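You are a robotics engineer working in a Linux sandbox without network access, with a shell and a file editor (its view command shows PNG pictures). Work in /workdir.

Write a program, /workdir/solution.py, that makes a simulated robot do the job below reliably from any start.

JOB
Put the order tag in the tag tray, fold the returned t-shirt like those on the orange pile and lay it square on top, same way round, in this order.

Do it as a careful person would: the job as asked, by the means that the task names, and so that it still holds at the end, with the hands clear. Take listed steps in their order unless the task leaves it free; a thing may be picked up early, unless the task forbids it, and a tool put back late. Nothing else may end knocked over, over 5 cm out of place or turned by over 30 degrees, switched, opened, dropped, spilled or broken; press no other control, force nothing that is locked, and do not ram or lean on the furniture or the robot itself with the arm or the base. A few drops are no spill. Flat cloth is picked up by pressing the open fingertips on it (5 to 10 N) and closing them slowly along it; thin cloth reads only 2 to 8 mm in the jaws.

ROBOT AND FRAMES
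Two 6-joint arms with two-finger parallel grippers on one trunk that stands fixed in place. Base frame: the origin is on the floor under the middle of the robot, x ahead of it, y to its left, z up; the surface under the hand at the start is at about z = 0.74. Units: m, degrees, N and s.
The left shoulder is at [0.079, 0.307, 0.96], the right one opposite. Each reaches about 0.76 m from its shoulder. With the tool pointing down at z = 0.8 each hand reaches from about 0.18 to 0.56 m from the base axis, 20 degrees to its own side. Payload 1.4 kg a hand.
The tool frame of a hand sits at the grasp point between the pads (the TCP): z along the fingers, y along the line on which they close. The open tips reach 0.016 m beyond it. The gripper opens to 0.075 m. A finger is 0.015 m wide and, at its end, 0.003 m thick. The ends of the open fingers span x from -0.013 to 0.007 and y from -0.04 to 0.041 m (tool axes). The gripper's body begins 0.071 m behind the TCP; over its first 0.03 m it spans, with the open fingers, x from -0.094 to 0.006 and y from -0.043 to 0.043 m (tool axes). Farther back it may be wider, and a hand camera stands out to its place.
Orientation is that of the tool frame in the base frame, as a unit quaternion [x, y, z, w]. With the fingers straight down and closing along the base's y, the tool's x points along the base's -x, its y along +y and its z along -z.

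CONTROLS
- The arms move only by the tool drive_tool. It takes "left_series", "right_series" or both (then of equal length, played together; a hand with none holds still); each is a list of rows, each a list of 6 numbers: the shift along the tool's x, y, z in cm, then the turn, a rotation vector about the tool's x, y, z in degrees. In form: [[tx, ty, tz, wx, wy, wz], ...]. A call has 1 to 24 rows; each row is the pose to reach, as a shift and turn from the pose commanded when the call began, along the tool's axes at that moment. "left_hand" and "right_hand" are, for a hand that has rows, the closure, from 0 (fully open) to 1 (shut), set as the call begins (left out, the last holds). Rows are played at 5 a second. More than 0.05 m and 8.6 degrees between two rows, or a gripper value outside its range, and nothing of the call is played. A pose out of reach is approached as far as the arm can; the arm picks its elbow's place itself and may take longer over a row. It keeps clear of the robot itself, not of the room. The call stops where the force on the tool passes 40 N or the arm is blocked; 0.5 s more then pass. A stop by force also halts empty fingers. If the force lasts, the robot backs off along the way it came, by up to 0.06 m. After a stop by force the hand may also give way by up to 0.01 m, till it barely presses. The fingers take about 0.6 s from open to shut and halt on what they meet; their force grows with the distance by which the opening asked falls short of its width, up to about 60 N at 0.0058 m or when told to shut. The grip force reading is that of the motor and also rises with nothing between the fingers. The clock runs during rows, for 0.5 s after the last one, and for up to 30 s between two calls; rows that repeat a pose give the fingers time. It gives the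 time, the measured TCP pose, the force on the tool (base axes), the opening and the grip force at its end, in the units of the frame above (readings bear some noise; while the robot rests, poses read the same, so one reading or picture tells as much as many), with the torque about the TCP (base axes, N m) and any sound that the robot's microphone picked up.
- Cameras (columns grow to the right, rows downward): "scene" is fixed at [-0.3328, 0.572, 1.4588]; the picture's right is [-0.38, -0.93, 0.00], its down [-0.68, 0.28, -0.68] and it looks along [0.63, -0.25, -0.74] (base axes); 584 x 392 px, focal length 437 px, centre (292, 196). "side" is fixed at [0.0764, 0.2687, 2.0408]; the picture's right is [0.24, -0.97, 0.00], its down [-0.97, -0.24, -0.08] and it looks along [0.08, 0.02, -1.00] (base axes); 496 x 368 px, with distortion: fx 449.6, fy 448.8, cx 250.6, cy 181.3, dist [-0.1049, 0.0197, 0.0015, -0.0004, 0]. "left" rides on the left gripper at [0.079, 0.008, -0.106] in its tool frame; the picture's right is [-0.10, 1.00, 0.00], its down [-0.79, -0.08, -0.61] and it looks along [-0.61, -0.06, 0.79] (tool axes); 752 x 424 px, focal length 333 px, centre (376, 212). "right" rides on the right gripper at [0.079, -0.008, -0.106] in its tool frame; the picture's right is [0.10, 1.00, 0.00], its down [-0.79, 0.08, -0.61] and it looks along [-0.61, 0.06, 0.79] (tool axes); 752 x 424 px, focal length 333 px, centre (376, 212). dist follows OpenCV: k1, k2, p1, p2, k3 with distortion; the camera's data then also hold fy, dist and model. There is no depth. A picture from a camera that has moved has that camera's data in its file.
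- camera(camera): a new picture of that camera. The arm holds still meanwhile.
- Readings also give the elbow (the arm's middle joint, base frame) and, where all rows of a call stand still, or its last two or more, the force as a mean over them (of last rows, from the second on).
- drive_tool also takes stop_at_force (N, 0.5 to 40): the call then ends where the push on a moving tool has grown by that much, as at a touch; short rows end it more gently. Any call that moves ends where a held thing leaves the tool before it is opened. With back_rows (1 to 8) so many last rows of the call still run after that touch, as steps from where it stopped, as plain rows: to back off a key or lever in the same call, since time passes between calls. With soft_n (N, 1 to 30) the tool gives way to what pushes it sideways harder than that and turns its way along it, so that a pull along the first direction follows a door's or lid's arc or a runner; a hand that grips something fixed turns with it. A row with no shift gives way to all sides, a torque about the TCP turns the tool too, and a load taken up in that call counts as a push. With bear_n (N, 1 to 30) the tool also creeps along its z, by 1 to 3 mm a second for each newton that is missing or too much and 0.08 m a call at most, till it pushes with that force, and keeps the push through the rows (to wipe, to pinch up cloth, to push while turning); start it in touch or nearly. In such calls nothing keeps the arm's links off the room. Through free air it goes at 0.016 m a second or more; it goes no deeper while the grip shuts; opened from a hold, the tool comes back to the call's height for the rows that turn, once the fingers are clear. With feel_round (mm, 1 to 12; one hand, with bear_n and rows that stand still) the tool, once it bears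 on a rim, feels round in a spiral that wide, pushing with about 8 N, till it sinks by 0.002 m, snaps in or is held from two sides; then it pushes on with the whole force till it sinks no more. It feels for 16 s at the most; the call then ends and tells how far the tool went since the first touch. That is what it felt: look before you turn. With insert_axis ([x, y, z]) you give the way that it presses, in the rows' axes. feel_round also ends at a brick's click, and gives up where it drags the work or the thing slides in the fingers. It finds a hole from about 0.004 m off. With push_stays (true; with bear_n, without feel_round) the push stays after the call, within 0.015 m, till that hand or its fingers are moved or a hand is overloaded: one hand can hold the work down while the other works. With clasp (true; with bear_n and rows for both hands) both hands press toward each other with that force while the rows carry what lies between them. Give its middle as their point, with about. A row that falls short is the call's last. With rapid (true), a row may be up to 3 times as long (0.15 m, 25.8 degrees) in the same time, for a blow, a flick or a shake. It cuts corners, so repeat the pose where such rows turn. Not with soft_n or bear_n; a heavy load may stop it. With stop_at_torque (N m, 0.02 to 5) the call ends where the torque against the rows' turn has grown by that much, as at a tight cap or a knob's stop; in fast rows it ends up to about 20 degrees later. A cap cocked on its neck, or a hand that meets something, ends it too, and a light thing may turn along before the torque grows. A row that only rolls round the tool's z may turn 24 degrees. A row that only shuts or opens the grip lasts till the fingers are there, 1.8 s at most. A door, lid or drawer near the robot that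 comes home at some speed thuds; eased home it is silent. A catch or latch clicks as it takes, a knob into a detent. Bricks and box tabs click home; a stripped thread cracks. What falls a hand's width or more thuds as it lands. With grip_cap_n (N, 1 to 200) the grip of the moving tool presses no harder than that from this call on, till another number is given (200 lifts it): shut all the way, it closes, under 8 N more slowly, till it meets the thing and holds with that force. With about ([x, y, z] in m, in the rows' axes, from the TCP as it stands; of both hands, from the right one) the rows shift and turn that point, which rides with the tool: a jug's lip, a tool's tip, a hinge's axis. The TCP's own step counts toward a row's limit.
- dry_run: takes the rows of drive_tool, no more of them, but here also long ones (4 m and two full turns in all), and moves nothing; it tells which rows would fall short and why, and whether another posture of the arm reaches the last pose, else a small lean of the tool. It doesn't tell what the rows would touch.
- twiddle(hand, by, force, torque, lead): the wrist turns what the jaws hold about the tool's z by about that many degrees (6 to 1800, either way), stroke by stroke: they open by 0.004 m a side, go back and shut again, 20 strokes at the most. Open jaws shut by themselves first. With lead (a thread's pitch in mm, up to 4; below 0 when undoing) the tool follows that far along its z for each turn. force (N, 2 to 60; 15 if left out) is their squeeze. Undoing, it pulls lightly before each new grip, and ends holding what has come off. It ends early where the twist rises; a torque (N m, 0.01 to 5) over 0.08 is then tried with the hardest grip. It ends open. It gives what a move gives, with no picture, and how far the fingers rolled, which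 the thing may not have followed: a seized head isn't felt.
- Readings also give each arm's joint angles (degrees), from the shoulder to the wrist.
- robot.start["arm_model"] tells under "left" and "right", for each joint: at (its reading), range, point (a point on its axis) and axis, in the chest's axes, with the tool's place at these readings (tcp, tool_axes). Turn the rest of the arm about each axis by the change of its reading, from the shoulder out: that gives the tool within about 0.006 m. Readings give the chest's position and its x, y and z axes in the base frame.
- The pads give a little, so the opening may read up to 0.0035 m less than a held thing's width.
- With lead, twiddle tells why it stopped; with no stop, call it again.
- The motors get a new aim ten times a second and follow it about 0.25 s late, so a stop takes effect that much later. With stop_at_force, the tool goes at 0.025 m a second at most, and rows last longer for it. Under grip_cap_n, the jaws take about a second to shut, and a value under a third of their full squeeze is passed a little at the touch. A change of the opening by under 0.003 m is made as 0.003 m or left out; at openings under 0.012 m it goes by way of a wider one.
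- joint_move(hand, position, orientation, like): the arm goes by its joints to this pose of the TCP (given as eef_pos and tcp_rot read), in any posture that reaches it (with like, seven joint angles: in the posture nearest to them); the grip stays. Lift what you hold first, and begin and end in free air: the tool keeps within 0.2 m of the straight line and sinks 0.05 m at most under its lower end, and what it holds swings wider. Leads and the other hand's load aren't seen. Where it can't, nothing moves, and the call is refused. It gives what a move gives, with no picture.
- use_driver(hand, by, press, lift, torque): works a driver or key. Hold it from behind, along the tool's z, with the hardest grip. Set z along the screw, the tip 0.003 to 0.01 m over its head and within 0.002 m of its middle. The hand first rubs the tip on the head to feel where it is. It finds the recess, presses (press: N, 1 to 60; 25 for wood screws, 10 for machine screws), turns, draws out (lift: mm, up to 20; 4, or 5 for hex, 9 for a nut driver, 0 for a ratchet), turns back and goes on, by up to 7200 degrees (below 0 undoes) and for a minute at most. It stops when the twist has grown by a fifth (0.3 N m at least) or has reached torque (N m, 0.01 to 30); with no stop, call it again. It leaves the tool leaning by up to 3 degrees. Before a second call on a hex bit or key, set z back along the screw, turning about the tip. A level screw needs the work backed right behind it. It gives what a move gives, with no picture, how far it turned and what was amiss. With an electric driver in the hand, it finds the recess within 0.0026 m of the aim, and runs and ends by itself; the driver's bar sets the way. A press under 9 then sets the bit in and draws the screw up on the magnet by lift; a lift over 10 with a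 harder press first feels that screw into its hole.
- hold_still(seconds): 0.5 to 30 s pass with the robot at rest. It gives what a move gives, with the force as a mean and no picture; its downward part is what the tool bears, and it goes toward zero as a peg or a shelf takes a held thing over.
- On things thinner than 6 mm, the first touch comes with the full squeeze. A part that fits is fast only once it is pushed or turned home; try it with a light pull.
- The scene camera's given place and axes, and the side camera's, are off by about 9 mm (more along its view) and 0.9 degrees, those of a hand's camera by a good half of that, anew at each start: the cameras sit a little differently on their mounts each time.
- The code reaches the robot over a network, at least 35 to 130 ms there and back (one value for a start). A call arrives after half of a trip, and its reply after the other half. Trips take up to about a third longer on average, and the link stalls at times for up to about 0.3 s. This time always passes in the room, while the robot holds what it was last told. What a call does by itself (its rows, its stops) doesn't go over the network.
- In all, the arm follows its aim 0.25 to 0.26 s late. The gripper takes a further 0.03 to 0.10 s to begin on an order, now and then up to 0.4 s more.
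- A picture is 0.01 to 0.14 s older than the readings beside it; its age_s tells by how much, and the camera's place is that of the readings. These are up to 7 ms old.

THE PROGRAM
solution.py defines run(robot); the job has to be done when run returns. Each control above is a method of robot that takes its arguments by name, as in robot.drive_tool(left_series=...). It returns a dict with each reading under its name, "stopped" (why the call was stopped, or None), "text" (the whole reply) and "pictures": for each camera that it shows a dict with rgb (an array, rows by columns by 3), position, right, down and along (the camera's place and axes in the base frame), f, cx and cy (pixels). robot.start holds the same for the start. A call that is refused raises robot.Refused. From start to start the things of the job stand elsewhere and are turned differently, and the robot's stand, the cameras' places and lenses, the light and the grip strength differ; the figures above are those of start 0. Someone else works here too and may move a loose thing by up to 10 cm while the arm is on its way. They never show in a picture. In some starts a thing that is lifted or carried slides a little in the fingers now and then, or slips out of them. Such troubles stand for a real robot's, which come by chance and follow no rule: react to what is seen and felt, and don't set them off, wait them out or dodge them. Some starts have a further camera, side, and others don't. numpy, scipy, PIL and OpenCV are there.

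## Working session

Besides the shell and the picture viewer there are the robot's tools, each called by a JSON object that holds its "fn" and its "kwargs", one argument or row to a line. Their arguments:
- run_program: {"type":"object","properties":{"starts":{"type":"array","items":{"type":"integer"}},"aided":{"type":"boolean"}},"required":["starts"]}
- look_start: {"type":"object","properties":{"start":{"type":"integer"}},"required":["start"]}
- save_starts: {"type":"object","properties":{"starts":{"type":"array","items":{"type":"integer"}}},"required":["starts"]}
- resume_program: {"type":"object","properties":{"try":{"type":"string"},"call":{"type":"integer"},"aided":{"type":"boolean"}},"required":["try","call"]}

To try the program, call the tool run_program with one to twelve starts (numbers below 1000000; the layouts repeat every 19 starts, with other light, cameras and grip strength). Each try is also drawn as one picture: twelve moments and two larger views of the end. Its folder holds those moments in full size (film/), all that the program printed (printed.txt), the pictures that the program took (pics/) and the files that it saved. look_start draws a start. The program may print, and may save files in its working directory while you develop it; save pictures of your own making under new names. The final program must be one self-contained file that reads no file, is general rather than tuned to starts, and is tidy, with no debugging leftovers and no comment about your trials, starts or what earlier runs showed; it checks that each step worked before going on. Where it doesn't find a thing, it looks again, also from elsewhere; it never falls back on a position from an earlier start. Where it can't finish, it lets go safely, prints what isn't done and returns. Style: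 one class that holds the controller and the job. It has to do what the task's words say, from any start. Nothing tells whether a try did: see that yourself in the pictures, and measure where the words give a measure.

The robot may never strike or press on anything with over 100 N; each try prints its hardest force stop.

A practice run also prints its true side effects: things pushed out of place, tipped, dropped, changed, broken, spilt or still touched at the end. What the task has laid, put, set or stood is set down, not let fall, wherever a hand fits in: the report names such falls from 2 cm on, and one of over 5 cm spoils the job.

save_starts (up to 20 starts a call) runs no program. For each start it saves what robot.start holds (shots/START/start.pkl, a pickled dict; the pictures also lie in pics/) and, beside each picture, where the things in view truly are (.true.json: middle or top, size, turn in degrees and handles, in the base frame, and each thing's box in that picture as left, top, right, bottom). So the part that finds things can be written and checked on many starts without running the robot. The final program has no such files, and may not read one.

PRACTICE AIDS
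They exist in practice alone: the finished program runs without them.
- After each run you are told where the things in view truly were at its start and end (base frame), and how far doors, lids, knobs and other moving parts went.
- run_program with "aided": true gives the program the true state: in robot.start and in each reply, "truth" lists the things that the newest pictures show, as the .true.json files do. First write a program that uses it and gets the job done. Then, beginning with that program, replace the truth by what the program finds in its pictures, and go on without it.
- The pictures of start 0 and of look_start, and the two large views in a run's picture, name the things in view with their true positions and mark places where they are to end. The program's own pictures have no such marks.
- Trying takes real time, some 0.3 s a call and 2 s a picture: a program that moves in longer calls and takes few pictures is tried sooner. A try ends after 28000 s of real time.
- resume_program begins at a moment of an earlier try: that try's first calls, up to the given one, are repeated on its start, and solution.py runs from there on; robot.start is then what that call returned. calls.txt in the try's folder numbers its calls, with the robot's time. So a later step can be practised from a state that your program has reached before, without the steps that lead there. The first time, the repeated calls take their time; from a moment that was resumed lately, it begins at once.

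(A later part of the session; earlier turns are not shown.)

{"fn": "run_program", "kwargs": {
  "starts": [200,201,202,203,204,205,206,207,208,209,210,211]
}}

```text
start 200: the program ran to its end; ended at 900 s after 613 calls; force stops 0; side effects: none; picture: runs/054_start200/film.png
truly, at the start (base frame, m): order tag middle [0.348, 0.186, 0.749], turned 33.0 degrees; tray top [0.52, 0.34, 0.744], turned -90.0 degrees; returned t-shirt middle [0.501, 0.033, 0.762], its own corners (two of the hem, then the upper outer ends) [[0.448, 0.017, 0.743], [0.506, 0.038, 0.742], [0.524, -0.033, 0.741], [0.475, 0.153, 0.742]], the middle of its top edge [0.552, 0.06, 0.742], 22% lying open; tag tray middle [0.52, 0.34, 0.757], turned -90.0 degrees; folded orange t-shirt middle [0.549, -0.314, 0.792], turned -64.0 degrees
truly, at the end (base frame, m): order tag middle [0.532, 0.342, 0.753], turned 95.0 degrees; tray top [0.524, 0.342, 0.744], turned -90.0 degrees; returned t-shirt middle [0.585, -0.295, 0.816], its own corners (two of the hem, then the upper outer ends) [[0.659, -0.218, 0.809], [0.659, -0.246, 0.811], [0.614, -0.315, 0.821], [0.586, -0.295, 0.809]], the middle of its top edge [0.679, -0.241, 0.81], 28% lying open; tag tray middle [0.524, 0.342, 0.757], turned -90.0 degrees

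start 201: the program ran to its end; ended at 1146 s after 778 calls; force stops 0; side effects: none; picture: runs/054_start201/film.png
truly, at the start (base frame, m): order tag middle [0.348, -0.02, 0.749], turned -177.0 degrees; tray top [0.52, 0.14, 0.744], turned -90.0 degrees; returned t-shirt middle [0.444, -0.234, 0.762], its own corners (two of the hem, then the upper outer ends) [[0.389, -0.239, 0.743], [0.45, -0.23, 0.742], [0.453, -0.304, 0.741], [0.443, -0.111, 0.742]], the middle of its top edge [0.499, -0.217, 0.742], 22% lying open; tag tray middle [0.52, 0.14, 0.757], turned -90.0 degrees
truly, at the end (base frame, m): order tag middle [0.523, 0.134, 0.753], turned -168.0 degrees; tray top [0.52, 0.14, 0.744], turned -90.0 degrees; returned t-shirt middle [0.501, -0.598, 0.817], its own corners (two of the hem, then the upper outer ends) [[0.626, -0.612, 0.818], [0.586, -0.645, 0.813], [0.537, -0.615, 0.831], [0.505, -0.592, 0.811]], the middle of its top edge [0.59, -0.626, 0.817], 27% lying open; ear plug box middle [0.38, 0.673, 0.783], turned -88.0 degrees; folded orange t-shirt middle [0.51, -0.601, 0.792], turned -120.0 degrees; ear plug box middle [0.47, 0.673, 0.783], turned -88.0 degrees; folded orange t-shirt middle [0.507, -0.61, 0.771], turned -119.0 degrees; loose tea box middle [0.38, 0.759, 0.786], turned -90.0 degrees; folded orange t-shirt middle [0.507, -0.61, 0.75], turned -120.0 degrees

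start 202: the program ran to its end; ended at 1023 s after 715 calls; force stops 1, the hardest at 40 N; side effects: none; picture: runs/054_start202/film.png
truly, at the start (base frame, m): order tag middle [0.343, 0.293, 0.749], turned 46.0 degrees; tray top [0.52, 0.24, 0.744], turned -90.0 degrees; returned t-shirt middle [0.477, -0.071, 0.762], its own corners (two of the hem, then the upper outer ends) [[0.43, -0.101, 0.743], [0.48, -0.065, 0.742], [0.518, -0.128, 0.741], [0.418, 0.037, 0.742]], the middle of its top edge [0.518, -0.03, 0.742], 22% lying open; ear plug box middle [0.38, 0.773, 0.783], turned -88.0 degrees; ear plug box middle [0.47, 0.773, 0.783], turned -88.0 degrees; loose tea box middle [0.38, 0.859, 0.786], turned -90.0 degrees; tag tray middle [0.52, 0.24, 0.757], turned -90.0 degrees
truly, at the end (base frame, m): order tag middle [0.527, 0.236, 0.753], turned 84.0 degrees; tray top [0.523, 0.24, 0.744], turned -90.0 degrees; returned t-shirt middle [0.537, -0.46, 0.816], its own corners (two of the hem, then the upper outer ends) [[0.643, -0.493, 0.816], [0.611, -0.534, 0.819], [0.519, -0.512, 0.83], [0.53, -0.464, 0.807]], the middle of its top edge [0.613, -0.517, 0.82], 26% lying open; folded orange t-shirt middle [0.552, -0.468, 0.792], turned -123.0 degrees; folded orange t-shirt middle [0.548, -0.479, 0.771], turned -122.0 degrees; folded orange t-shirt middle [0.537, -0.467, 0.75], turned -121.0 degrees; ear plug box middle [0.38, 0.773, 0.783], turned -88.0 degrees

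start 203: the program ran to its end; ended at 866 s after 602 calls; force stops 0; side effects: rn pile was pushed out of place; rn pile was pushed out of place; rn pile was pushed out of place; picture: runs/054_start203/film.png
truly, at the start (base frame, m): order tag middle [0.33, 0.279, 0.749], turned -76.0 degrees; tray top [0.52, 0.24, 0.744], turned -90.0 degrees; returned t-shirt middle [0.403, -0.171, 0.762], its own corners (two of the hem, then the upper outer ends) [[0.35, -0.188, 0.743], [0.408, -0.166, 0.742], [0.427, -0.237, 0.741], [0.376, -0.052, 0.742]], the middle of its top edge [0.453, -0.143, 0.742], 22% lying open; tag tray middle [0.52, 0.24, 0.757], turned -90.0 degrees
truly, at the end (base frame, m): order tag middle [0.525, 0.24, 0.753], turned -96.0 degrees; tray top [0.523, 0.239, 0.744], turned -90.0 degrees; returned t-shirt middle [0.631, -0.546, 0.801], its own corners (two of the hem, then the upper outer ends) [[0.717, -0.486, 0.804], [0.733, -0.548, 0.797], [0.618, -0.548, 0.792], [0.599, -0.488, 0.813]], the middle of its top edge [0.734, -0.533, 0.799], 27% lying open
Not done: put pile back (the pile is not back in its place).

start 204: the program ran to its end; ended at 1343 s after 867 calls; force stops 0; side effects: none; picture: runs/054_start204/film.png
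truly, at the start (base frame, m): order tag middle [0.308, 0.264, 0.749], turned -46.0 degrees; tray top [0.52, 0.24, 0.744], turned -90.0 degrees; returned t-shirt middle [0.52, -0.15, 0.762], its own corners (two of the hem, then the upper outer ends) [[0.465, -0.158, 0.743], [0.525, -0.146, 0.742], [0.533, -0.219, 0.741], [0.51, -0.028, 0.741]], the middle of its top edge [0.574, -0.13, 0.742], 22% lying open; tag tray middle [0.52, 0.24, 0.757], turned -90.0 degrees
truly, at the end (base frame, m): order tag middle [0.519, 0.24, 0.753], turned -96.0 degrees; tray top [0.519, 0.241, 0.744], turned -90.0 degrees; returned t-shirt middle [0.428, -0.456, 0.816], its own corners (two of the hem, then the upper outer ends) [[0.516, -0.377, 0.814], [0.524, -0.444, 0.812], [0.43, -0.49, 0.811], [0.405, -0.46, 0.807]], the middle of its top edge [0.504, -0.398, 0.812], 28% lying open; folded orange t-shirt middle [0.43, -0.451, 0.792], turned -66.0 degrees; folded orange t-shirt middle [0.437, -0.468, 0.771], turned -65.0 degrees; folded orange t-shirt middle [0.437, -0.464, 0.75], turned -65.0 degrees; ear plug box middle [0.38, 0.773, 0.783], turned -88.0 degrees

start 205: the program ran to its end; ended at 1843 s after 1236 calls; force stops 0; side effects: none; picture: runs/054_start205/film.png
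truly, at the start (base frame, m): order tag middle [0.422, 0.035, 0.749], turned 90.0 degrees; tray top [0.47, 0.19, 0.744], turned -90.0 degrees; returned t-shirt middle [0.434, -0.149, 0.762], its own corners (two of the hem, then the upper outer ends) [[0.396, -0.189, 0.743], [0.436, -0.142, 0.742], [0.487, -0.194, 0.741], [0.352, -0.058, 0.742]], the middle of its top edge [0.464, -0.099, 0.742], 22% lying open; tag tray middle [0.47, 0.19, 0.757], turned -90.0 degrees
truly, at the end (base frame, m): order tag middle [0.469, 0.192, 0.753], turned 76.0 degrees; tray top [0.468, 0.192, 0.744], turned -90.0 degrees; returned t-shirt middle [0.401, -0.612, 0.816], its own corners (two of the hem, then the upper outer ends) [[0.519, -0.609, 0.816], [0.479, -0.685, 0.812], [0.374, -0.682, 0.816], [0.371, -0.556, 0.811]], the middle of its top edge [0.507, -0.636, 0.811], 27% lying open; folded orange t-shirt middle [0.418, -0.613, 0.792], turned -113.0 degrees; folded orange t-shirt middle [0.414, -0.622, 0.771], turned -114.0 degrees; folded orange t-shirt middle [0.417, -0.616, 0.75], turned -114.0 degrees

start 206: the program ran to its end; ended at 775 s after 548 calls; force stops 0; side effects: none; picture: runs/054_start206/film.png
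truly, at the start (base frame, m): order tag middle [0.368, 0.208, 0.749], turned 31.0 degrees; tray top [0.52, 0.24, 0.744], turned -90.0 degrees; returned t-shirt middle [0.528, -0.106, 0.762], its own corners (two of the hem, then the upper outer ends) [[0.482, -0.136, 0.743], [0.531, -0.099, 0.742], [0.57, -0.162, 0.741], [0.468, 0.001, 0.742]], the middle of its top edge [0.568, -0.064, 0.742], 22% lying open; tag tray middle [0.52, 0.24, 0.757], turned -90.0 degrees; folded orange t-shirt middle [0.461, -0.491, 0.792], turned -69.0 degrees; folded orange t-shirt middle [0.467, -0.498, 0.771], turned -68.0 degrees; folded orange t-shirt middle [0.47, -0.488, 0.75], turned -71.0 degrees
truly, at the end (base frame, m): order tag middle [0.527, 0.238, 0.753], turned 82.0 degrees; tray top [0.524, 0.241, 0.744], turned -90.0 degrees; returned t-shirt middle [0.45, -0.489, 0.815], its own corners (two of the hem, then the upper outer ends) [[0.513, -0.433, 0.812], [0.566, -0.478, 0.814], [0.446, -0.524, 0.811], [0.433, -0.421, 0.811]], the middle of its top edge [0.549, -0.459, 0.81], 28% lying open; folded orange t-shirt middle [0.462, -0.485, 0.792], turned -69.0 degrees; folded orange t-shirt middle [0.467, -0.5, 0.771], turned -70.0 degrees; folded orange t-shirt middle [0.469, -0.499, 0.75], turned -70.0 degrees; ear plug box middle [0.38, 0.773, 0.783], turned -88.0 degrees

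start 207: the program ran to its end; ended at 2386 s after 1565 calls; force stops 0; side effects: none; picture: runs/054_start207/film.png
truly, at the start (base frame, m): order tag middle [0.266, 0.247, 0.749], turned 110.0 degrees; tray top [0.399, 0.319, 0.744], turned -87.0 degrees; returned t-shirt middle [0.462, -0.024, 0.762], its own corners (two of the hem, then the upper outer ends) [[0.416, -0.056, 0.743], [0.464, -0.017, 0.742], [0.505, -0.079, 0.741], [0.398, 0.082, 0.742]], the middle of its top edge [0.5, 0.019, 0.742], 22% lying open; tag tray middle [0.399, 0.319, 0.757], turned -87.0 degrees
truly, at the end (base frame, m): order tag middle [0.405, 0.321, 0.753], turned 93.0 degrees; tray top [0.4, 0.32, 0.744], turned -87.0 degrees; returned t-shirt middle [0.383, 0.046, 0.745], its own corners (two of the hem, then the upper outer ends) [[0.598, 0.198, 0.742], [0.602, -0.107, 0.754], [0.233, -0.132, 0.75], [0.286, 0.209, 0.741]], the middle of its top edge [0.197, 0.04, 0.742], 87% lying open; tag tray middle [0.4, 0.32, 0.757], turned -87.0 degrees; folded orange t-shirt middle [0.508, -0.345, 0.792], turned -112.0 degrees; folded orange t-shirt middle [0.508, -0.353, 0.771], turned -111.0 degrees; folded orange t-shirt middle [0.515, -0.348, 0.75], turned -113.0 degrees
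Not done: fold and pile (the t-shirt is not spread out).

start 208: the program ran to its end; ended at 2690 s after 1668 calls; force stops 1, the hardest at 45 N; side effects: none; picture: runs/054_start208/film.png
truly, at the start (base frame, m): order tag middle [0.334, 0.178, 0.749], turned -40.0 degrees; tray top [0.514, 0.204, 0.744], turned -177.0 degrees; returned t-shirt middle [0.466, -0.232, 0.762], its own corners (two of the hem, then the upper outer ends) [[0.417, -0.257, 0.743], [0.47, -0.226, 0.742], [0.5, -0.293, 0.741], [0.419, -0.118, 0.742]], the middle of its top edge [0.511, -0.196, 0.742], 22% lying open; ear plug box middle [0.43, 0.723, 0.783], turned -88.0 degrees; ear plug box middle [0.52, 0.723, 0.783], turned -88.0 degrees; tag tray middle [0.514, 0.204, 0.757], turned -177.0 degrees; loose tea box middle [0.43, 0.809, 0.786], turned -90.0 degrees
truly, at the end (base frame, m): order tag middle [0.521, 0.202, 0.753], turned -100.0 degrees; tray top [0.518, 0.204, 0.744], turned -177.0 degrees; returned t-shirt middle [0.554, -0.554, 0.817], its own corners (two of the hem, then the upper outer ends) [[0.62, -0.467, 0.815], [0.664, -0.525, 0.813], [0.548, -0.605, 0.815], [0.507, -0.541, 0.811]], the middle of its top edge [0.65, -0.517, 0.818], 27% lying open; ear plug box middle [0.43, 0.723, 0.783], turned -88.0 degrees; folded orange t-shirt middle [0.559, -0.546, 0.792], turned -70.0 degrees; folded orange t-shirt middle [0.567, -0.56, 0.771], turned -66.0 degrees

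start 209: the program ran to its end; ended at 2344 s after 1603 calls; force stops 1, the hardest at 40 N; side effects: none; picture: runs/054_start209/film.png
truly, at the start (base frame, m): order tag middle [0.008, 0.515, 0.749], turned 1.0 degrees; tray top [0.163, 0.573, 0.744], turned -45.0 degrees; returned t-shirt middle [0.397, 0.339, 0.762], its own corners (two of the hem, then the upper outer ends) [[0.373, 0.289, 0.743], [0.397, 0.346, 0.742], [0.462, 0.311, 0.741], [0.291, 0.401, 0.742]], the middle of its top edge [0.411, 0.395, 0.742], 22% lying open; tag tray middle [0.163, 0.573, 0.757], turned -45.0 degrees; folded orange t-shirt middle [0.654, 0.029, 0.792], turned -69.0 degrees; folded orange t-shirt middle [0.657, 0.024, 0.771], turned -67.0 degrees; folded orange t-shirt middle [0.659, 0.033, 0.75], turned -70.0 degrees
truly, at the end (base frame, m): order tag middle [0.164, 0.577, 0.753], turned -21.0 degrees; tray top [0.163, 0.573, 0.744], turned -45.0 degrees; returned t-shirt middle [0.43, 0.096, 0.753], its own corners (two of the hem, then the upper outer ends) [[0.458, -0.082, 0.754], [0.568, -0.096, 0.749], [0.512, 0.081, 0.756], [0.218, 0.128, 0.758]], the middle of its top edge [0.393, 0.279, 0.742], 48% lying open; tag tray middle [0.163, 0.573, 0.757], turned -45.0 degrees
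Not done: fold and pile (the t-shirt is not spread out).

start 210: the program ran to its end; ended at 2215 s after 1475 calls; force stops 1, the hardest at 40 N; side effects: none; picture: runs/054_start210/film.png
truly, at the start (base frame, m): order tag middle [0.455, -0.061, 0.749], turned 67.0 degrees; tray top [0.6, -0.139, 0.744], turned 154.0 degrees; returned t-shirt middle [0.317, -0.415, 0.762], its own corners (two of the hem, then the upper outer ends) [[0.265, -0.396, 0.743], [0.324, -0.414, 0.742], [0.297, -0.482, 0.741], [0.367, -0.303, 0.742]], the middle of its top edge [0.374, -0.423, 0.742], 22% lying open; folded orange t-shirt middle [0.177, -0.623, 0.792], turned -102.0 degrees; folded orange t-shirt middle [0.175, -0.633, 0.771], turned -101.0 degrees; folded orange t-shirt middle [0.182, -0.628, 0.75], turned -104.0 degrees; tag tray middle [0.6, -0.139, 0.757], turned 154.0 degrees
truly, at the end (base frame, m): order tag middle [0.593, -0.134, 0.753], turned 16.0 degrees; tray top [0.603, -0.136, 0.744], turned 155.0 degrees; returned t-shirt middle [0.167, -0.609, 0.816], its own corners (two of the hem, then the upper outer ends) [[0.276, -0.534, 0.826], [0.288, -0.638, 0.82], [0.126, -0.663, 0.812], [0.138, -0.523, 0.817]], the middle of its top edge [0.253, -0.638, 0.817], 29% lying open; folded orange t-shirt middle [0.18, -0.621, 0.792], turned -95.0 degrees; folded orange t-shirt middle [0.178, -0.631, 0.771], turned -96.0 degrees; folded orange t-shirt middle [0.179, -0.628, 0.75], turned -96.0 degrees

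start 211: the program ran to its end; ended at 837 s after 587 calls; force stops 2, the hardest at 40 N; side effects: none; picture: runs/054_start211/film.png
truly, at the start (base frame, m): order tag middle [0.246, 0.316, 0.749], turned -34.0 degrees; tray top [0.426, 0.266, 0.744], turned -46.0 degrees; returned t-shirt middle [0.374, -0.103, 0.762], its own corners (two of the hem, then the upper outer ends) [[0.319, -0.106, 0.743], [0.38, -0.099, 0.742], [0.382, -0.173, 0.741], [0.375, 0.02, 0.742]], the middle of its top edge [0.429, -0.087, 0.742], 22% lying open; tag tray middle [0.426, 0.266, 0.757], turned -46.0 degrees
truly, at the end (base frame, m): order tag middle [0.43, 0.27, 0.753], turned -95.0 degrees; tray top [0.427, 0.269, 0.744], turned -47.0 degrees; returned t-shirt middle [0.528, -0.375, 0.815], its own corners (two of the hem, then the upper outer ends) [[0.602, -0.301, 0.812], [0.628, -0.363, 0.812], [0.519, -0.501, 0.8], [0.496, -0.356, 0.819]], the middle of its top edge [0.636, -0.331, 0.804], 29% lying open; tag tray middle [0.427, 0.269, 0.757], turned -47.0 degrees; folded orange t-shirt middle [0.545, -0.373, 0.792], turned -65.0 degrees; folded orange t-shirt middle [0.553, -0.386, 0.771], turned -64.0 degrees; folded orange t-shirt middle [0.544, -0.368, 0.75], turned -67.0 degrees
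```

```bash
cd /workdir; cp solution.py solution_054.py; ls runs/054_start203 runs/054_start203/film; for s in 200 201 202 203 204 205 206 207 208 209 210 211; do echo $s $(ls runs/054_start$s/pics/*.png | wc -l) $(stat -c %y runs/054_start$s/film.png | cut -c12-19); done; tail -5 runs/054_start203/calls.txt | cut -c1-250; cat dev/ends.py; cat dev/pics.py
```

```text
runs/054_start203:
calls.txt
film
film.png
pics
printed.txt
solution.py

runs/054_start203/film:
00_0s.png
01_36s.png
02_82s.png
03_118s.png
04_161s.png
05_230s.png
06_337s.png
07_425s.png
08_508s.png
09_595s.png
10_743s.png
11_866s.png
200 168 00:00:00
201 214 00:00:00
202 188 00:00:00
203 162 00:00:00
204 243 00:00:00
205 345 00:00:00
206 150 00:00:00
207 455 00:00:00
208 459 00:00:00
209 479 00:00:00
210 409 00:00:00
211 162 00:00:00
598 860.3 s camera
599 862.0 s drive_tool
600 862.1 s camera
601 863.1 s drive_tool
602 865.6 s drive_tool
"""ends.py RUN starts: the pictures of the pile at the inspection and at the end"""
from rep import *
T=[]
for s in sys.argv[2].split(','):
    d=f'/workdir/runs/{sys.argv[1]}_start{s}'; L=Log(d,-1)
    laid=[(n,x) for n,t,x in L.states if t=='laid']
    if not laid: continue
    n,st=laid[-1]; N=[k for k in L.shots if k<=n][-4:]; snap=[k for _,t,x in L.data if t=='snap' for k in x][-1:]
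    for k in [N[0],N[3]]+snap:
        v=L.view(k); p=(st['places']['pile'] if k in N else L.b.places['pile'])
        G=L.b.to_base(p,L.b.grid((-.17,-.15),(.17,.15),.001)[::-1,::-1]); im=np.ascontiguousarray(L.b.sample(v,v['rgb'].astype('f4'),G,.085)[:,:,::-1]); im=np.clip(im*200/np.percentile(im[...,2],97),0,255).astype('u1')
        T.append(cv2.putText(im,f'{s} #{k}',(3,14),0,.5,(0,255,255),1))
    T+=[0*T[-1]]*(-len(T)%3)
save(T,6)
"""pics.py RUN_startN n1,n2,... [cols] [scale]: logged pictures at or after these calls"""
from rep import *
L=Log('/workdir/runs/'+sys.argv[1],-1); N=[min(k for k in L.shots if k>=int(n)) for n in sys.argv[2].split(',')]
T=[cv2.putText(np.ascontiguousarray(L.view(n)['rgb'][:,:,::-1]),str(n),(5,20),0,.7,(0,255,255),2) for n in N]
save(T,int(sys.argv[3]) if len(sys.argv)>3 else 2,float(sys.argv[4]) if len(sys.argv)>4 else 1)
```

View /workdir/runs/054_start203/film.png

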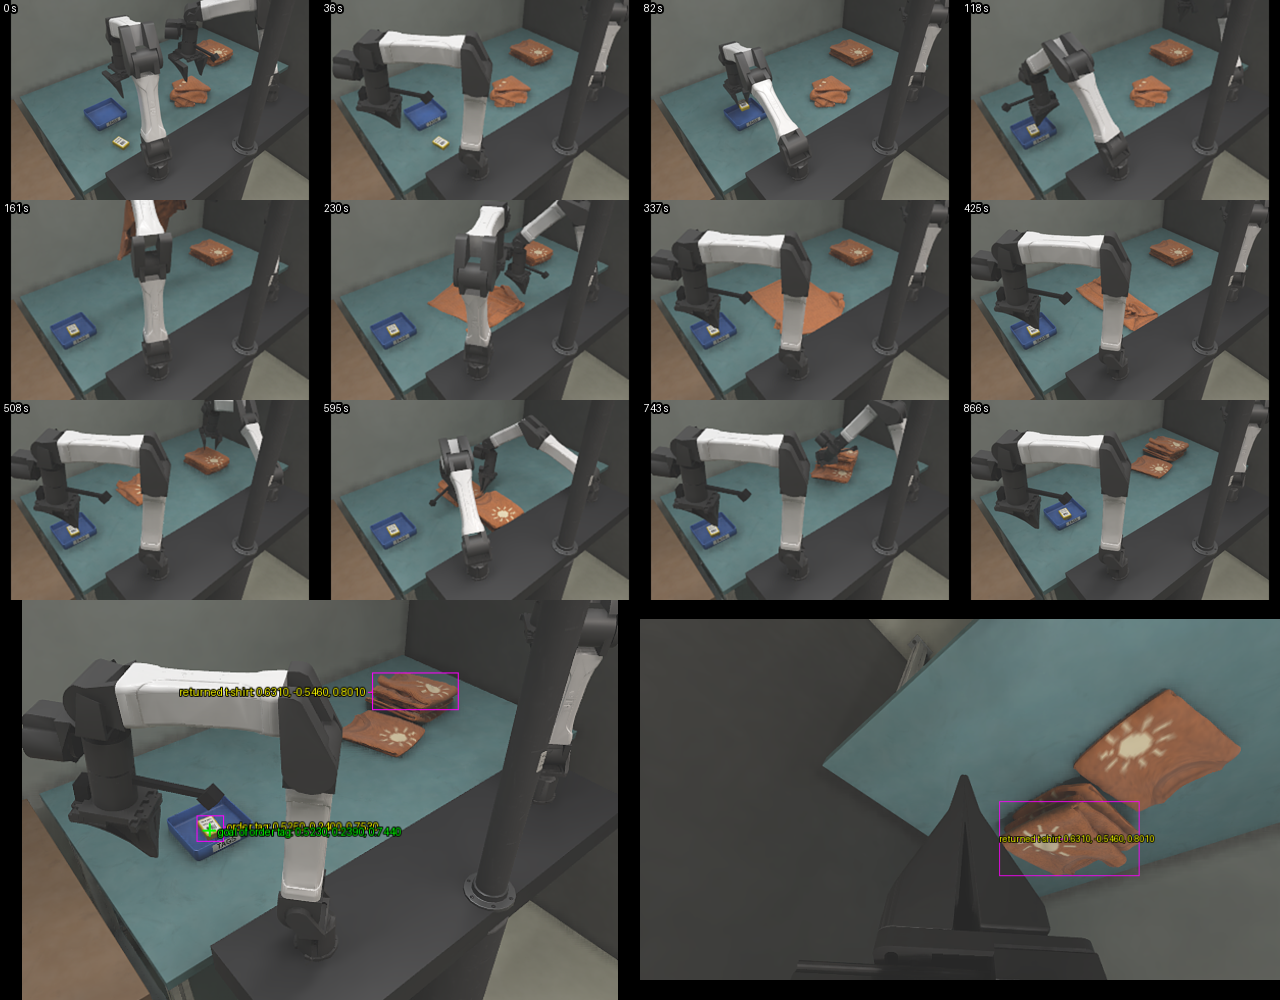

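```bash
cd /workdir; cat src/f_pile.py
```

```text
    # ---------------------------------------------------------- sliding the pile

    def view_pile(self, hands, spread=1):
        pile = self.places['pile']
        return [self.peek(hand, self.lookout(hand, pile, swing * spread, 0.14, 0.32, -2 * swing))
                for hand in hands or [self.nearer_hand(pile)] for swing in (-10, 10)]

    def table_within(self, views, place):
        """How much table the pictures show where the pile would hide it at a place."""
        spots = self.to_base(place, self.grid((-0.1, -0.085), (0.101, 0.086), 0.005))
        return np.mean([self.sample(view, view['labels'], spots, height) == TABLE
                        for view in views for height in (0.012, SIZES['pile'][2])])

    def track_pile(self, hands=None):
        """Find the pile again by the print on its top, near where it is thought to be, or else by a search."""
        guess = self.places['pile']
        for attempt in range(1, 4):
            views = self.view_pile(hands, attempt)
            sun = self.read_print(views, self.place_in(guess, self.sun), self.sizes['pile'][2])
            if sun is not None:
                turns = self.wrap(sun[2] - self.sun[2] + 360 / SUN_RAYS * np.arange(SUN_RAYS))
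                self.places['pile'] = min(
                    (np.r_[self.to_base((*sun[:2], turn), -self.sun[:2]), turn] for turn in turns),
                    key=lambda place: self.table_within(views, place) + 0.15 * self.miss(place, guess))
                return
        self.look_for('pile')
        # Its outline does not tell its ends apart.
        self.places['pile'][2] = guess[2] + self.wrap(self.places['pile'][2] - guess[2], 180)

    @staticmethod
    def spots_of(places, local):
        """Points given in the frames of many places, in the base frame."""
        turn, local = np.exp(1j * np.radians(places[..., 2])), np.asarray(local)
        spots = places[..., 0] + 1j * places[..., 1] + turn * (local[..., 0] + 1j * local[..., 1])
        return np.stack([spots.real, spots.imag], axis=-1)

    def cramping(self, places, boxes):
        """By how much the pile, at these places, comes too near to boxes, to the table's edge or to the end of reach."""
        spots = self.spots_of(places[..., None, :], PILE_RIM)
        room = np.minimum.reduce([self.outside(box, spots) for box in boxes]).min(axis=-1)
        radius = np.minimum(*(self.radius(hand, places) for hand in HANDS))
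        return np.maximum([0.025 - room, 0.07 + self.outside(self.table, places), 0.3 * (radius - 0.61)], 0).sum(axis=0)

    def way_round(self, goal, boxes):
        """The place by way of which the pile slides to a goal, clear of boxes and within reach."""
        start = self.places['pile']
        spots = np.vstack([goal[:2], self.grid((0.1, -0.7), (0.75, 0.5), 0.02).reshape(-1, 2)])
        vias = np.c_[spots, np.full(len(spots), start[2] + self.wrap(goal[2] - start[2]))]
        cramped = self.cramping(np.vstack([np.linspace(start, vias, 12), np.linspace(vias, vias[0], 12)]), boxes)
        first, second = (np.linalg.norm(spots - end[:2], axis=1) for end in (start, goal))
        radius = np.minimum(*(self.radius(hand, spots) for hand in HANDS))
        cost = (first + second + 10 * cramped.max(axis=0) + 10 * np.maximum(np.abs(radius - 0.42) - 0.17, 0)
                + 10 * np.maximum(0.12 - self.outside(MOUNTING_PLATE, spots), 0) + (first < 0.06))
        cost[1:] += 0.12
        cost[0] -= first[0] < 0.06
        return vias[cost.argmin()]

    def plan_slide(self, goal, most_tilt):
        """A hand and its poses, with the open fingertips on one spot of the pile all the way to a goal; or None."""
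        start = self.places['pile']
        places = np.linspace(start, goal, 5)
        hand = min(HANDS, key=lambda hand: self.radius(hand, places).max())
        outward, turns = self.azimuth(hand, places[self.radius(hand, places).argmax()]), places[:, 2] - places[2, 2]
        lead, options = 0.03 * self.direction(self.bearing(goal - start)), []
        for local, swing in itertools.product(self.grid((-0.07, -0.06), (0.071, 0.061), 0.01).reshape(-1, 2), range(-30, 31, 15)):
            spots, headings = self.spots_of(places, local), outward + swing + turns
            # The pull shifts the press ahead; too near the pile's edge, or the table's, that tips the shirts.
            margin = min(-self.outside((*place, *SIZES['pile'][:2]), spot + side * self.direction(heading + 90) + ahead)
                         for place, spot, heading in zip(places[::4], spots[::4], headings[::4])
                         for side in (-SLIDE_OPENING / 2, SLIDE_OPENING / 2) for ahead in (0, lead))
            # A pull beside the middle turns the pile one way; to turn it the other way as well would shear it.
            lever = (spots[0] - start[:2]) @ self.direction(self.bearing(goal - start) - 90)
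            if margin > 0.028 and self.room(spots, ()).min() > 0.105 and lever * (goal[2] - start[2]) > -1.0:
                stretch = max(self.radius(hand, spots).max() - 0.48, 0)
                options.append((stretch - 1.5 * min(margin, 0.045) + 0.1 * np.linalg.norm(local) + 1e-4 * abs(swing), spots, headings))
        for _, spots, headings in sorted(options, key=lambda option: option[0])[:25]:
            poses = [self.level_stance(hand, self.point(spot, SIZES['pile'][2] + 0.006), [heading], most_tilt)
                     for spot, heading in zip(spots, headings)]
            if all(poses) and self.within_joints(hand, poses[-1][0] + np.r_[1.8 * lead, -0.02], poses[-1][1]):
                return hand, [(self.point(spot, SIZES['pile'][2]) - FINGER_TIP * axes[:, 2], axes)
                              for spot, (_, axes) in zip(spots, poses)]
        return None

    def plan_drag(self, goal, boxes):
        """The hand and poses that drag the pile as far towards a goal as it safely goes; or None."""
        start = self.places['pile']
        leg = self.way_round(goal, boxes) - start
        return next(filter(None, (
            self.plan_slide(start + share * leg * [1, 1, turned], most_tilt)
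            for most_tilt, share, turned in itertools.product((22, 30), (1, 0.85, 0.7, 0.55, 0.4, 0.25), (1, 0.4))
            if share * np.linalg.norm(leg[:2]) > 0.06)), None)

    def bear_down(self, hand, shift, axes):
        """Shift a pressing hand's aim, deeper or less deep as its force asks for; whether it followed."""
        deeper = np.clip((SLIDE_PRESS - self.reading[hand + '_wrist_force'][2]) / 1500, -0.005, 0.006)
        return self.move({hand: [(self.aimed(hand)[0] + np.r_[shift, -deeper], axes)]}, 0.06, lag=0.08)

    def drag_pile(self, hand, way):
        """Press on the pile so firmly that it slides as one, and lead it along a way."""
        position, axes = way[0]
        self.travel(hand, self.shifted(hand, (position + 0.035 * UP, axes), (0, 0)), 0.16, SLIDE_OPENING)
        self.holding[hand] = True
        self.move({hand: [self.correct(hand, (position + 0.004 * UP, axes))]}, 0.06)
        for _ in range(12):
            if self.reading[hand + '_wrist_force'][2] > SLIDE_PRESS - 2:
                break
            self.bear_down(hand, (0, 0), axes)
        run = (way[-1][0] - position)[:2]
        # The loaded arm gives, so the fingertips stay a little behind their reading.
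        goal = self.actual(hand)[0][:2] + run * (1 + 0.012 / np.linalg.norm(run))
        for _ in range(50):
            left = goal - self.actual(hand)[0][:2]
            distance = np.linalg.norm(left)
            step = min(distance, 0.02)
            share = np.clip(1 - (distance - step) / np.linalg.norm(run), 0, 0.999) * (len(way) - 1)
            axes = self.between(way[int(share)], way[int(share) + 1], share % 1)[1]
            if (distance < 0.005 or not self.bear_down(hand, left * step / distance, axes)
                    or self.reading[hand + '_wrist_force'][2] < 0.45 * SLIDE_PRESS):
                break
        # The sideways pull is let off first, or the top shirt would slip as the press eases.
        position, axes = self.actual(hand)[0], self.aimed(hand)[1]
        self.move({hand: [(np.r_[position[:2], self.aimed(hand)[0][2]], axes)]}, 0.06, lag=0.08)
        self.holding[hand] = False
        self.move({hand: [self.shifted(hand, (position + rise * UP, axes), (0, 0)) for rise in (0.005, 0.08)]}, 0.1)
        self.places['pile'] = self.places['pile'] + np.r_[run - (goal - position[:2]), self.wrap(
            self.bearing(axes[:, 1]) - self.bearing(way[0][1][:, 1]))]

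    def push_attitudes(self):
        """Tool axes, best first, in which only the shut fingertips lead along x, each with the TCP's offset."""
        options, normals = [], np.r_[self.direction(np.array([-10, 10])), np.zeros((1, 2))]
        for lean, towards, roll in itertools.product(range(6, 55, 6), range(-80, 81, 20), range(0, 360, 15)):
            axes = self.turn(2, towards) @ self.turn(1, -lean) @ self.turn(2, roll) @ TOOL_DOWN
            end, body = FINGER_END @ axes.T, FINGER_BODY @ axes.T
            lead, floor = end[end[:, 0].argmax()], end[:, 2].min()
            gap = ((lead - body) @ normals).min()
            if gap > 0.002 and lead[2] - floor < 0.01 and body[:, 2].min() - floor > 0.004:
                options.append((min(gap, 0.02) - 0.5 * (lead[2] - floor) - 1e-4 * lean, axes,
                                np.array([-lead[0], -lead[1], 0.007 - floor])))
        return [option[1:] for option in sorted(options, key=lambda option: -option[0])]

    def push_poses(self, spots, normal, check):
        """Poses, all in one attitude, with the fingertips leading along a normal at the spots; or None."""
        turn = self.turn(2, normal)
        for axes, offset in self.push_attitudes:
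            poses = [(self.point(spot, 0) + turn @ offset, turn @ axes) for spot in spots]
            if check(*poses):
                return poses
        return None

    def push_reach(self):
        """How far from its shoulder a hand can push, for normals every ten degrees off the arm's direction."""
        reach = np.zeros(37)
        for index in range(19):
            for radius in np.arange(0.7, 0.2, -0.015):
                if self.push_poses([BASE['left'][:2] + (radius, 0)], 10 * index,
                                   lambda pose: self.within_joints('left', *pose)):
                    reach[index] = reach[36 - index] = radius
                    break
        return reach

    def push_moves(self):
        """Pushes in the pile's frame, as rows: contact, normal, the fingertips' stroke, and the pile's shift and turn."""
        rows = []
        for normal, offset, slant, length in itertools.product(
                (0, 90, 180, 270), (-0.07, -0.045, -0.02, 0.0, 0.02, 0.045, 0.07), (-15, 0), (0.02, 0.045, 0.08)):
            depth, span = PILE_FOOT / 2 if normal % 180 == 0 else PILE_FOOT[::-1] / 2
            start = np.array([-depth, offset * span / 0.1])
            stroke, place, contact = length * self.direction(slant * np.sign(offset)), np.zeros(3), start.copy()
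            for _ in range(8):
                # Quasi-static pushing: the force keeps within the friction cone, and the tip slides if it has to.
                step, lever = self.to_local((0, 0, place[2]), stroke / 8), np.array([-contact[1], contact[0]])
                mobility = np.eye(2) + np.outer(lever, lever) / PILE_GYRATION ** 2
                force = np.linalg.solve(mobility, step)
                force = np.array([1.0, np.clip(force[1] / force[0], -PUSH_FRICTION, PUSH_FRICTION)])
                force *= step[0] / (mobility @ force)[0]
                contact[1] += step[1] - (mobility @ force)[1]
                place = np.r_[self.to_base(place, force), place[2] + np.degrees(lever @ force / PILE_GYRATION ** 2)]
            if (offset or not slant) and abs(place[2]) < 26 and abs(contact[1]) < span - 0.012:
                frame = (0, 0, normal)
                rows.append([*self.to_base(frame, start), normal + place[2] / 2, *self.to_base(frame, stroke),
                             *self.to_base(frame, place[:2]), place[2]])
        return np.array(rows)

    def push_margin(self, hand, places, move):
        """How far within a hand's reach a push is, at these places of the pile."""
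        margins = []
        for share in (-0.2, 1.0):
            spots = self.spots_of(places, move[:2] + share * move[3:5])
            away = spots - BASE[hand][:2]
            off = (places[..., 2] + move[2] - np.degrees(np.arctan2(away[..., 1], away[..., 0]))) % 360
            margins += [np.interp(off, np.arange(0, 361, 10), self.push_reach) - 0.015 - self.radius(hand, spots),
                        self.radius(hand, spots) - 0.22, self.outside(MOUNTING_PLATE, spots) - 0.09]
        return np.minimum.reduce(margins)

    def push_price(self, places, move, boxes):
        """What a push costs at these places of the pile; without end where the hands lack reach or room for it."""
        behind = [self.spots_of(places, move[:2] - back * self.direction(move[2])) for back in (0.025, 0.06, 0.09)]
        margin = np.minimum.reduce([np.maximum(*(self.push_margin(hand, places, move) for hand in HANDS)),
                                    -self.outside(self.table, behind[0]) - 0.012, self.outside(self.wall(), behind[2]) - 0.085,
                                    *(self.outside(box, spots) - 0.025 for box in boxes for spots in behind[:2])])
        return np.where(margin > 0, PUSH_COST + 2 * np.maximum(0.025 - margin, 0), np.inf)

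    def pushed(self, places, move):
        return np.concatenate([self.spots_of(places, move[5:7]), places[..., 2:] + move[7]], axis=-1)

    def miss(self, places, goal):
        """How far the pile is from a goal at these places, its turn included."""
        return np.linalg.norm(places[..., :2] - goal[:2], axis=-1) + 0.0012 * np.abs(self.wrap(places[..., 2] - goal[2]))

    def push_outlook(self, goal, boxes):
        """A function that tells for places of the pile how far from a goal it will end, the pushes' cost included."""
        start, step = self.places['pile'], np.array([0.015, 0.015, 7.5])
        ends = np.array([start, [*goal[:2], start[2] + self.wrap(goal[2] - start[2])]])
        low, high = ends[1] - step * np.ceil((ends[1] - ends.min(axis=0)) / step + (12, 12, 8)), ends.max(axis=0) + step * (12, 12, 8)
        places = np.stack(np.meshgrid(*map(np.arange, low, high, step), indexing='ij'), axis=-1)
        cramped = 4 * np.maximum(self.cramping(places, boxes) - self.cramping(ends, boxes).max(), 0)
        outlook, free = self.miss(places, goal) + cramped, cramped < 0.1

        def look_up(places):
            cells = np.c_[places[:, :2], start[2] + self.wrap(places[:, 2] - start[2])] - low
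            return ndimage.map_coordinates(outlook, (cells / step).T, order=1, cval=1.0)
        pushes = []
        for move in self.push_moves:
            price = self.push_price(places[free], move, boxes) + cramped[free]
            cells = tuple(index[price < np.inf] for index in np.nonzero(free))
            pushes.append((cells, price[price < np.inf], ((self.pushed(places[cells], move) - low) / step).T))
        for _ in range(8):
            for cells, price, arrivals in pushes:
                outlook[cells] = np.minimum(outlook[cells], price + ndimage.map_coordinates(outlook, arrivals, order=1, cval=1.0))
        return look_up

    def plan_pushes(self, goal, boxes, outlook):
        """The pushes that are better than leaving the pile where it is, best first, with what they come to."""
        place = self.places['pile'][None]
        totals = [self.push_price(place, move, boxes)[0] + outlook(self.pushed(place, move))[0] for move in self.push_moves]
        return [(totals[index], self.push_moves[index]) for index in np.argsort(totals) if totals[index] < self.miss(place[0], goal)]

    def tips_height(self, hand):
        """How far above the table the fingertips seem to be."""
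        position, axes = self.actual(hand)
        return (position + FINGER_END @ axes.T)[:, 2].min() - TABLE_Z

    def push_pile(self, move):
        """Try a push with the shut fingertips against the lowest shirt, and look again; False if no hand can."""
        place = self.places['pile']
        contact, normal = self.to_base(place, move[:2]), place[2] + move[2]
        stroke, back = self.to_base((0, 0, place[2]), move[3:5]), -0.03 * self.direction(normal)
        side = round(move[2] / 90) % 4
        slack = self.push_slack.get(side, 0.008)
        touch = contact + slack * self.direction(normal)
        for hand in sorted(HANDS, key=lambda hand: -self.push_margin(hand, place, move)):
            poses = self.push_poses([contact + back, touch, touch + stroke], normal, lambda first, second, last: (
                self.reaches(hand, *first) and self.reaches(hand, *second) and self.reaches(hand, *last, ['tray'])))
            above = poses and self.lean(hand, poses[0][0] + 0.09 * UP, poses[0][1])
            if not above:
                continue
            self.travel(hand, above, 0.15, 0.0)
            if not self.touch_down({hand: (poses[0][0] - 0.003 * UP, poses[0][1])}, 6):
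                self.raise_hands([hand], 0.08)
                self.track_pile()
                return True
            floor = np.clip(self.tips_height(hand), -0.01, 0.012)
            first, second, last = ((position + floor * UP, axes) for position, axes in poses)
            pushed = self.move({hand: [(first[0] + 0.015 * UP, first[1]), self.between(first, second, 0.5), second, last]}, 0.07)
            position, axes = self.aimed(hand)
            share = np.clip((position - second[0])[:2] @ stroke / (stroke @ stroke), 0, 1)
            expected = self.places['pile'] = place + share * (self.pushed(place, move) - place)
            self.move({hand: [(position + np.r_[back, 0.01], axes), self.leaned(hand, position + np.r_[back, 0.1], axes)]}, 0.15)
            self.track_pile()
            lost = (expected - self.places['pile'])[:2] @ self.direction(normal)
            self.push_slack[side] = np.clip(slack + 0.6 * lost * pushed, 0.0, 0.03)
            return True
        return False

    def slide_pile(self, goal, boxes=(), tolerance=0.02):
        """Bring the pile to a place, round boxes, looking after each move; whether it is there."""
        boxes = [*boxes, self.box_of('tray'), (*MOUNTING_PLATE[:3], *np.subtract(MOUNTING_PLATE[3:5], 0.04))]
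        drags = 0 if self.sizes['pile'] == LOADED_PILE else MOST_DRAGS  # a press would spoil the t-shirt on top
        outlook, prospects, futile, stuck = None, [], set(), False
        for _ in range(MOST_PUSHES):
            place = self.places['pile']
            miss = self.miss(place, goal)
            if miss < tolerance + 0.01 * stuck:
                break
            far = np.linalg.norm(place[:2] - goal[:2]) > 0.12
            drag = drags and (far or stuck and miss > 0.045) and self.plan_drag(goal, boxes)
            if drag:
                self.drag_pile(*drag)
                self.track_pile()
                drags, outlook, prospects, stuck = drags - 1, None, [], False
                continue
            outlook = outlook or self.push_outlook(goal, boxes)
            for prospect, move in self.plan_pushes(goal, boxes, outlook)[:30]:
                if tuple(move[:2]) not in futile and self.push_pile(move):
                    prospects.append(prospect)
                    futile = futile | {tuple(move[:2])} if self.miss(self.places['pile'], place) < 0.004 else set()
                    stuck = min(prospects[-3:]) > min(prospects[:-3], default=np.inf) - 0.004
                    break
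            else:
                if stuck:
                    break
                stuck = True
        return self.miss(self.places['pile'], goal) < tolerance + 0.02

    # -------------------------------------------------------------------- piling

    def plan_carry(self, shirt, packet):
        """Waypoints that take the folded t-shirt by the corners of its fold and draw it up on the pile; or None."""
        pile, top = self.places['pile'], SIZES['pile'][2]
        spots = self.corner_spots(shirt, (*packet[:2], packet[2] + 180), 0.005, 0.016)
        width = np.linalg.norm(spots['left'] - spots['right']) + 0.004
        end = 0.017 - packet[3] / 2
        way = [(0, 0), (0, 0.03), (0.08, 0.1), (0.25, 0.15), (0.55, 0.15), (0.78, 0.115), (0.92, top + 0.03), (1, top + 0.018)]
        tips = {hand: [self.point(spots[hand] + share * (self.to_base(pile, (end, side * width)) - spots[hand]), height)
                       for share, height in way] for hand, side in zip(HANDS, (0.5, -0.5))}
        turns = [self.turn(2, min(1, 1.5 * share) * self.wrap(pile[2] - packet[2])) for share, _ in way]
        return self.plan_hold(tips, turns, packet[2] + 90)

    def carry_to_pile(self, shirt, packet):
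        """Lay the folded t-shirt on the pile; False if the fingers got no hold of it."""
        ways = self.plan_carry(shirt, packet)
        if ways is None:
            raise RuntimeError('the folded t-shirt is out of reach')
        grips = self.pinch({hand: way[0] for hand, way in ways.items()}, shirt, 0.05)
        if grips:
            self.sizes['pile'] = LOADED_PILE
            common = np.mean([shift for shift, _ in grips.values()], axis=0)
            if not self.move({hand: [self.shifted(hand, pose, shift - common + inset) for pose in ways[hand][1:]]
                              for hand, (shift, inset) in grips.items()}, 0.1):
                raise RuntimeError('the t-shirt has slipped on its way to the pile')
        self.let_go(HANDS, opening=0.035)
        return bool(grips)

    def inspect_pile(self):
        """Note the t-shirt's print on the pile, to track the pile by; whether the t-shirt lies square."""
        pile, views = self.places['pile'], self.view_pile(HANDS)
        sun = self.read_print(views, self.place_in(pile, PILE_SUN), LOADED_PILE[2])
        if sun is None:
            return False
        self.sun = np.r_[self.to_local(pile, sun), self.wrap(sun[2] - pile[2])]
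        local = self.grid((-0.17, -0.15), (0.17, 0.15), CELL)
        seen = np.array([self.sample(view, view['labels'], self.to_base(pile, local), LOADED_PILE[2]) for view in views])
        cloth = local[((seen == CLOTH).sum(axis=0) > 2) & ~(seen == TABLE).any(axis=0)]
        overhang = (self.outside((0, 0, 0, *PILE_FOOT), cloth) > 0.018 + self.leniency).sum() * CELL ** 2
        return (np.abs(self.sun - PILE_SUN) < (0.026 + self.leniency, 0.026 + self.leniency, 13)).all() and overhang < 3e-4

    def take_off_pile(self):
        """Lift a t-shirt that lies badly on the pile off it again."""
        for spot in self.to_base(self.places['pile'], [(-0.02, 0.0), (0.06, 0.0), (0.0, 0.05), (0.0, -0.05)]):
            hand = self.nearer_hand(spot)
            pose = self.level_stance(hand, self.point(spot, LOADED_PILE[2] + FINGER_TIP),
                                     self.azimuth(hand, spot) + np.array([0, -30, 30]))
            if pose:
                self.travel(hand, self.lean(hand, pose[0] + 0.04 * UP, pose[1]), 0.17, 0.05)
                if self.close_on_cloth({hand: pose}, 7) and self.has_cloth(hand):
                    self.trail(hand, [(spot, 0.2), (spot, 0.48)])
                    break
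                self.let_go([hand])
        self.sizes['pile'], self.sun = SIZES['pile'], np.array(PILE_SUN)
```

```bash
cd /workdir; ls runs/054_start207/pics | head -8; cat runs/054_start207/pics/$(ls runs/054_start207/pics | grep json | sed -n 20p); python - <<'E'
import cv2,numpy as np
T=[]
for s in (200,201,202,204,205,206,208,210,211):
    im=cv2.imread(f'runs/054_start{s}/film.png')
    a=im[600:1000,640:1280]
    T.append(cv2.putText(a.copy(),str(s),(5,40),0,1,(0,255,255),2))
cv2.imwrite('tmp/m.png',np.vstack([np.hstack(T[i:i+3]) for i in (0,3,6)]))
E
```

```text
000_left.json
000_left.png
000_right.json
000_right.png
000_scene.json
000_scene.png
000_side.json
000_side.png
{"position": [0.1196, 0.323, 1.152], "right": [0.4386, 0.8808, 0.1782], "down": [0.3502, -0.3501, 0.8688], "along": [0.8276, -0.3187, -0.4621], "f": 333.4, "cx": 376.0, "cy": 212.0, "age_s": 0.07}
```

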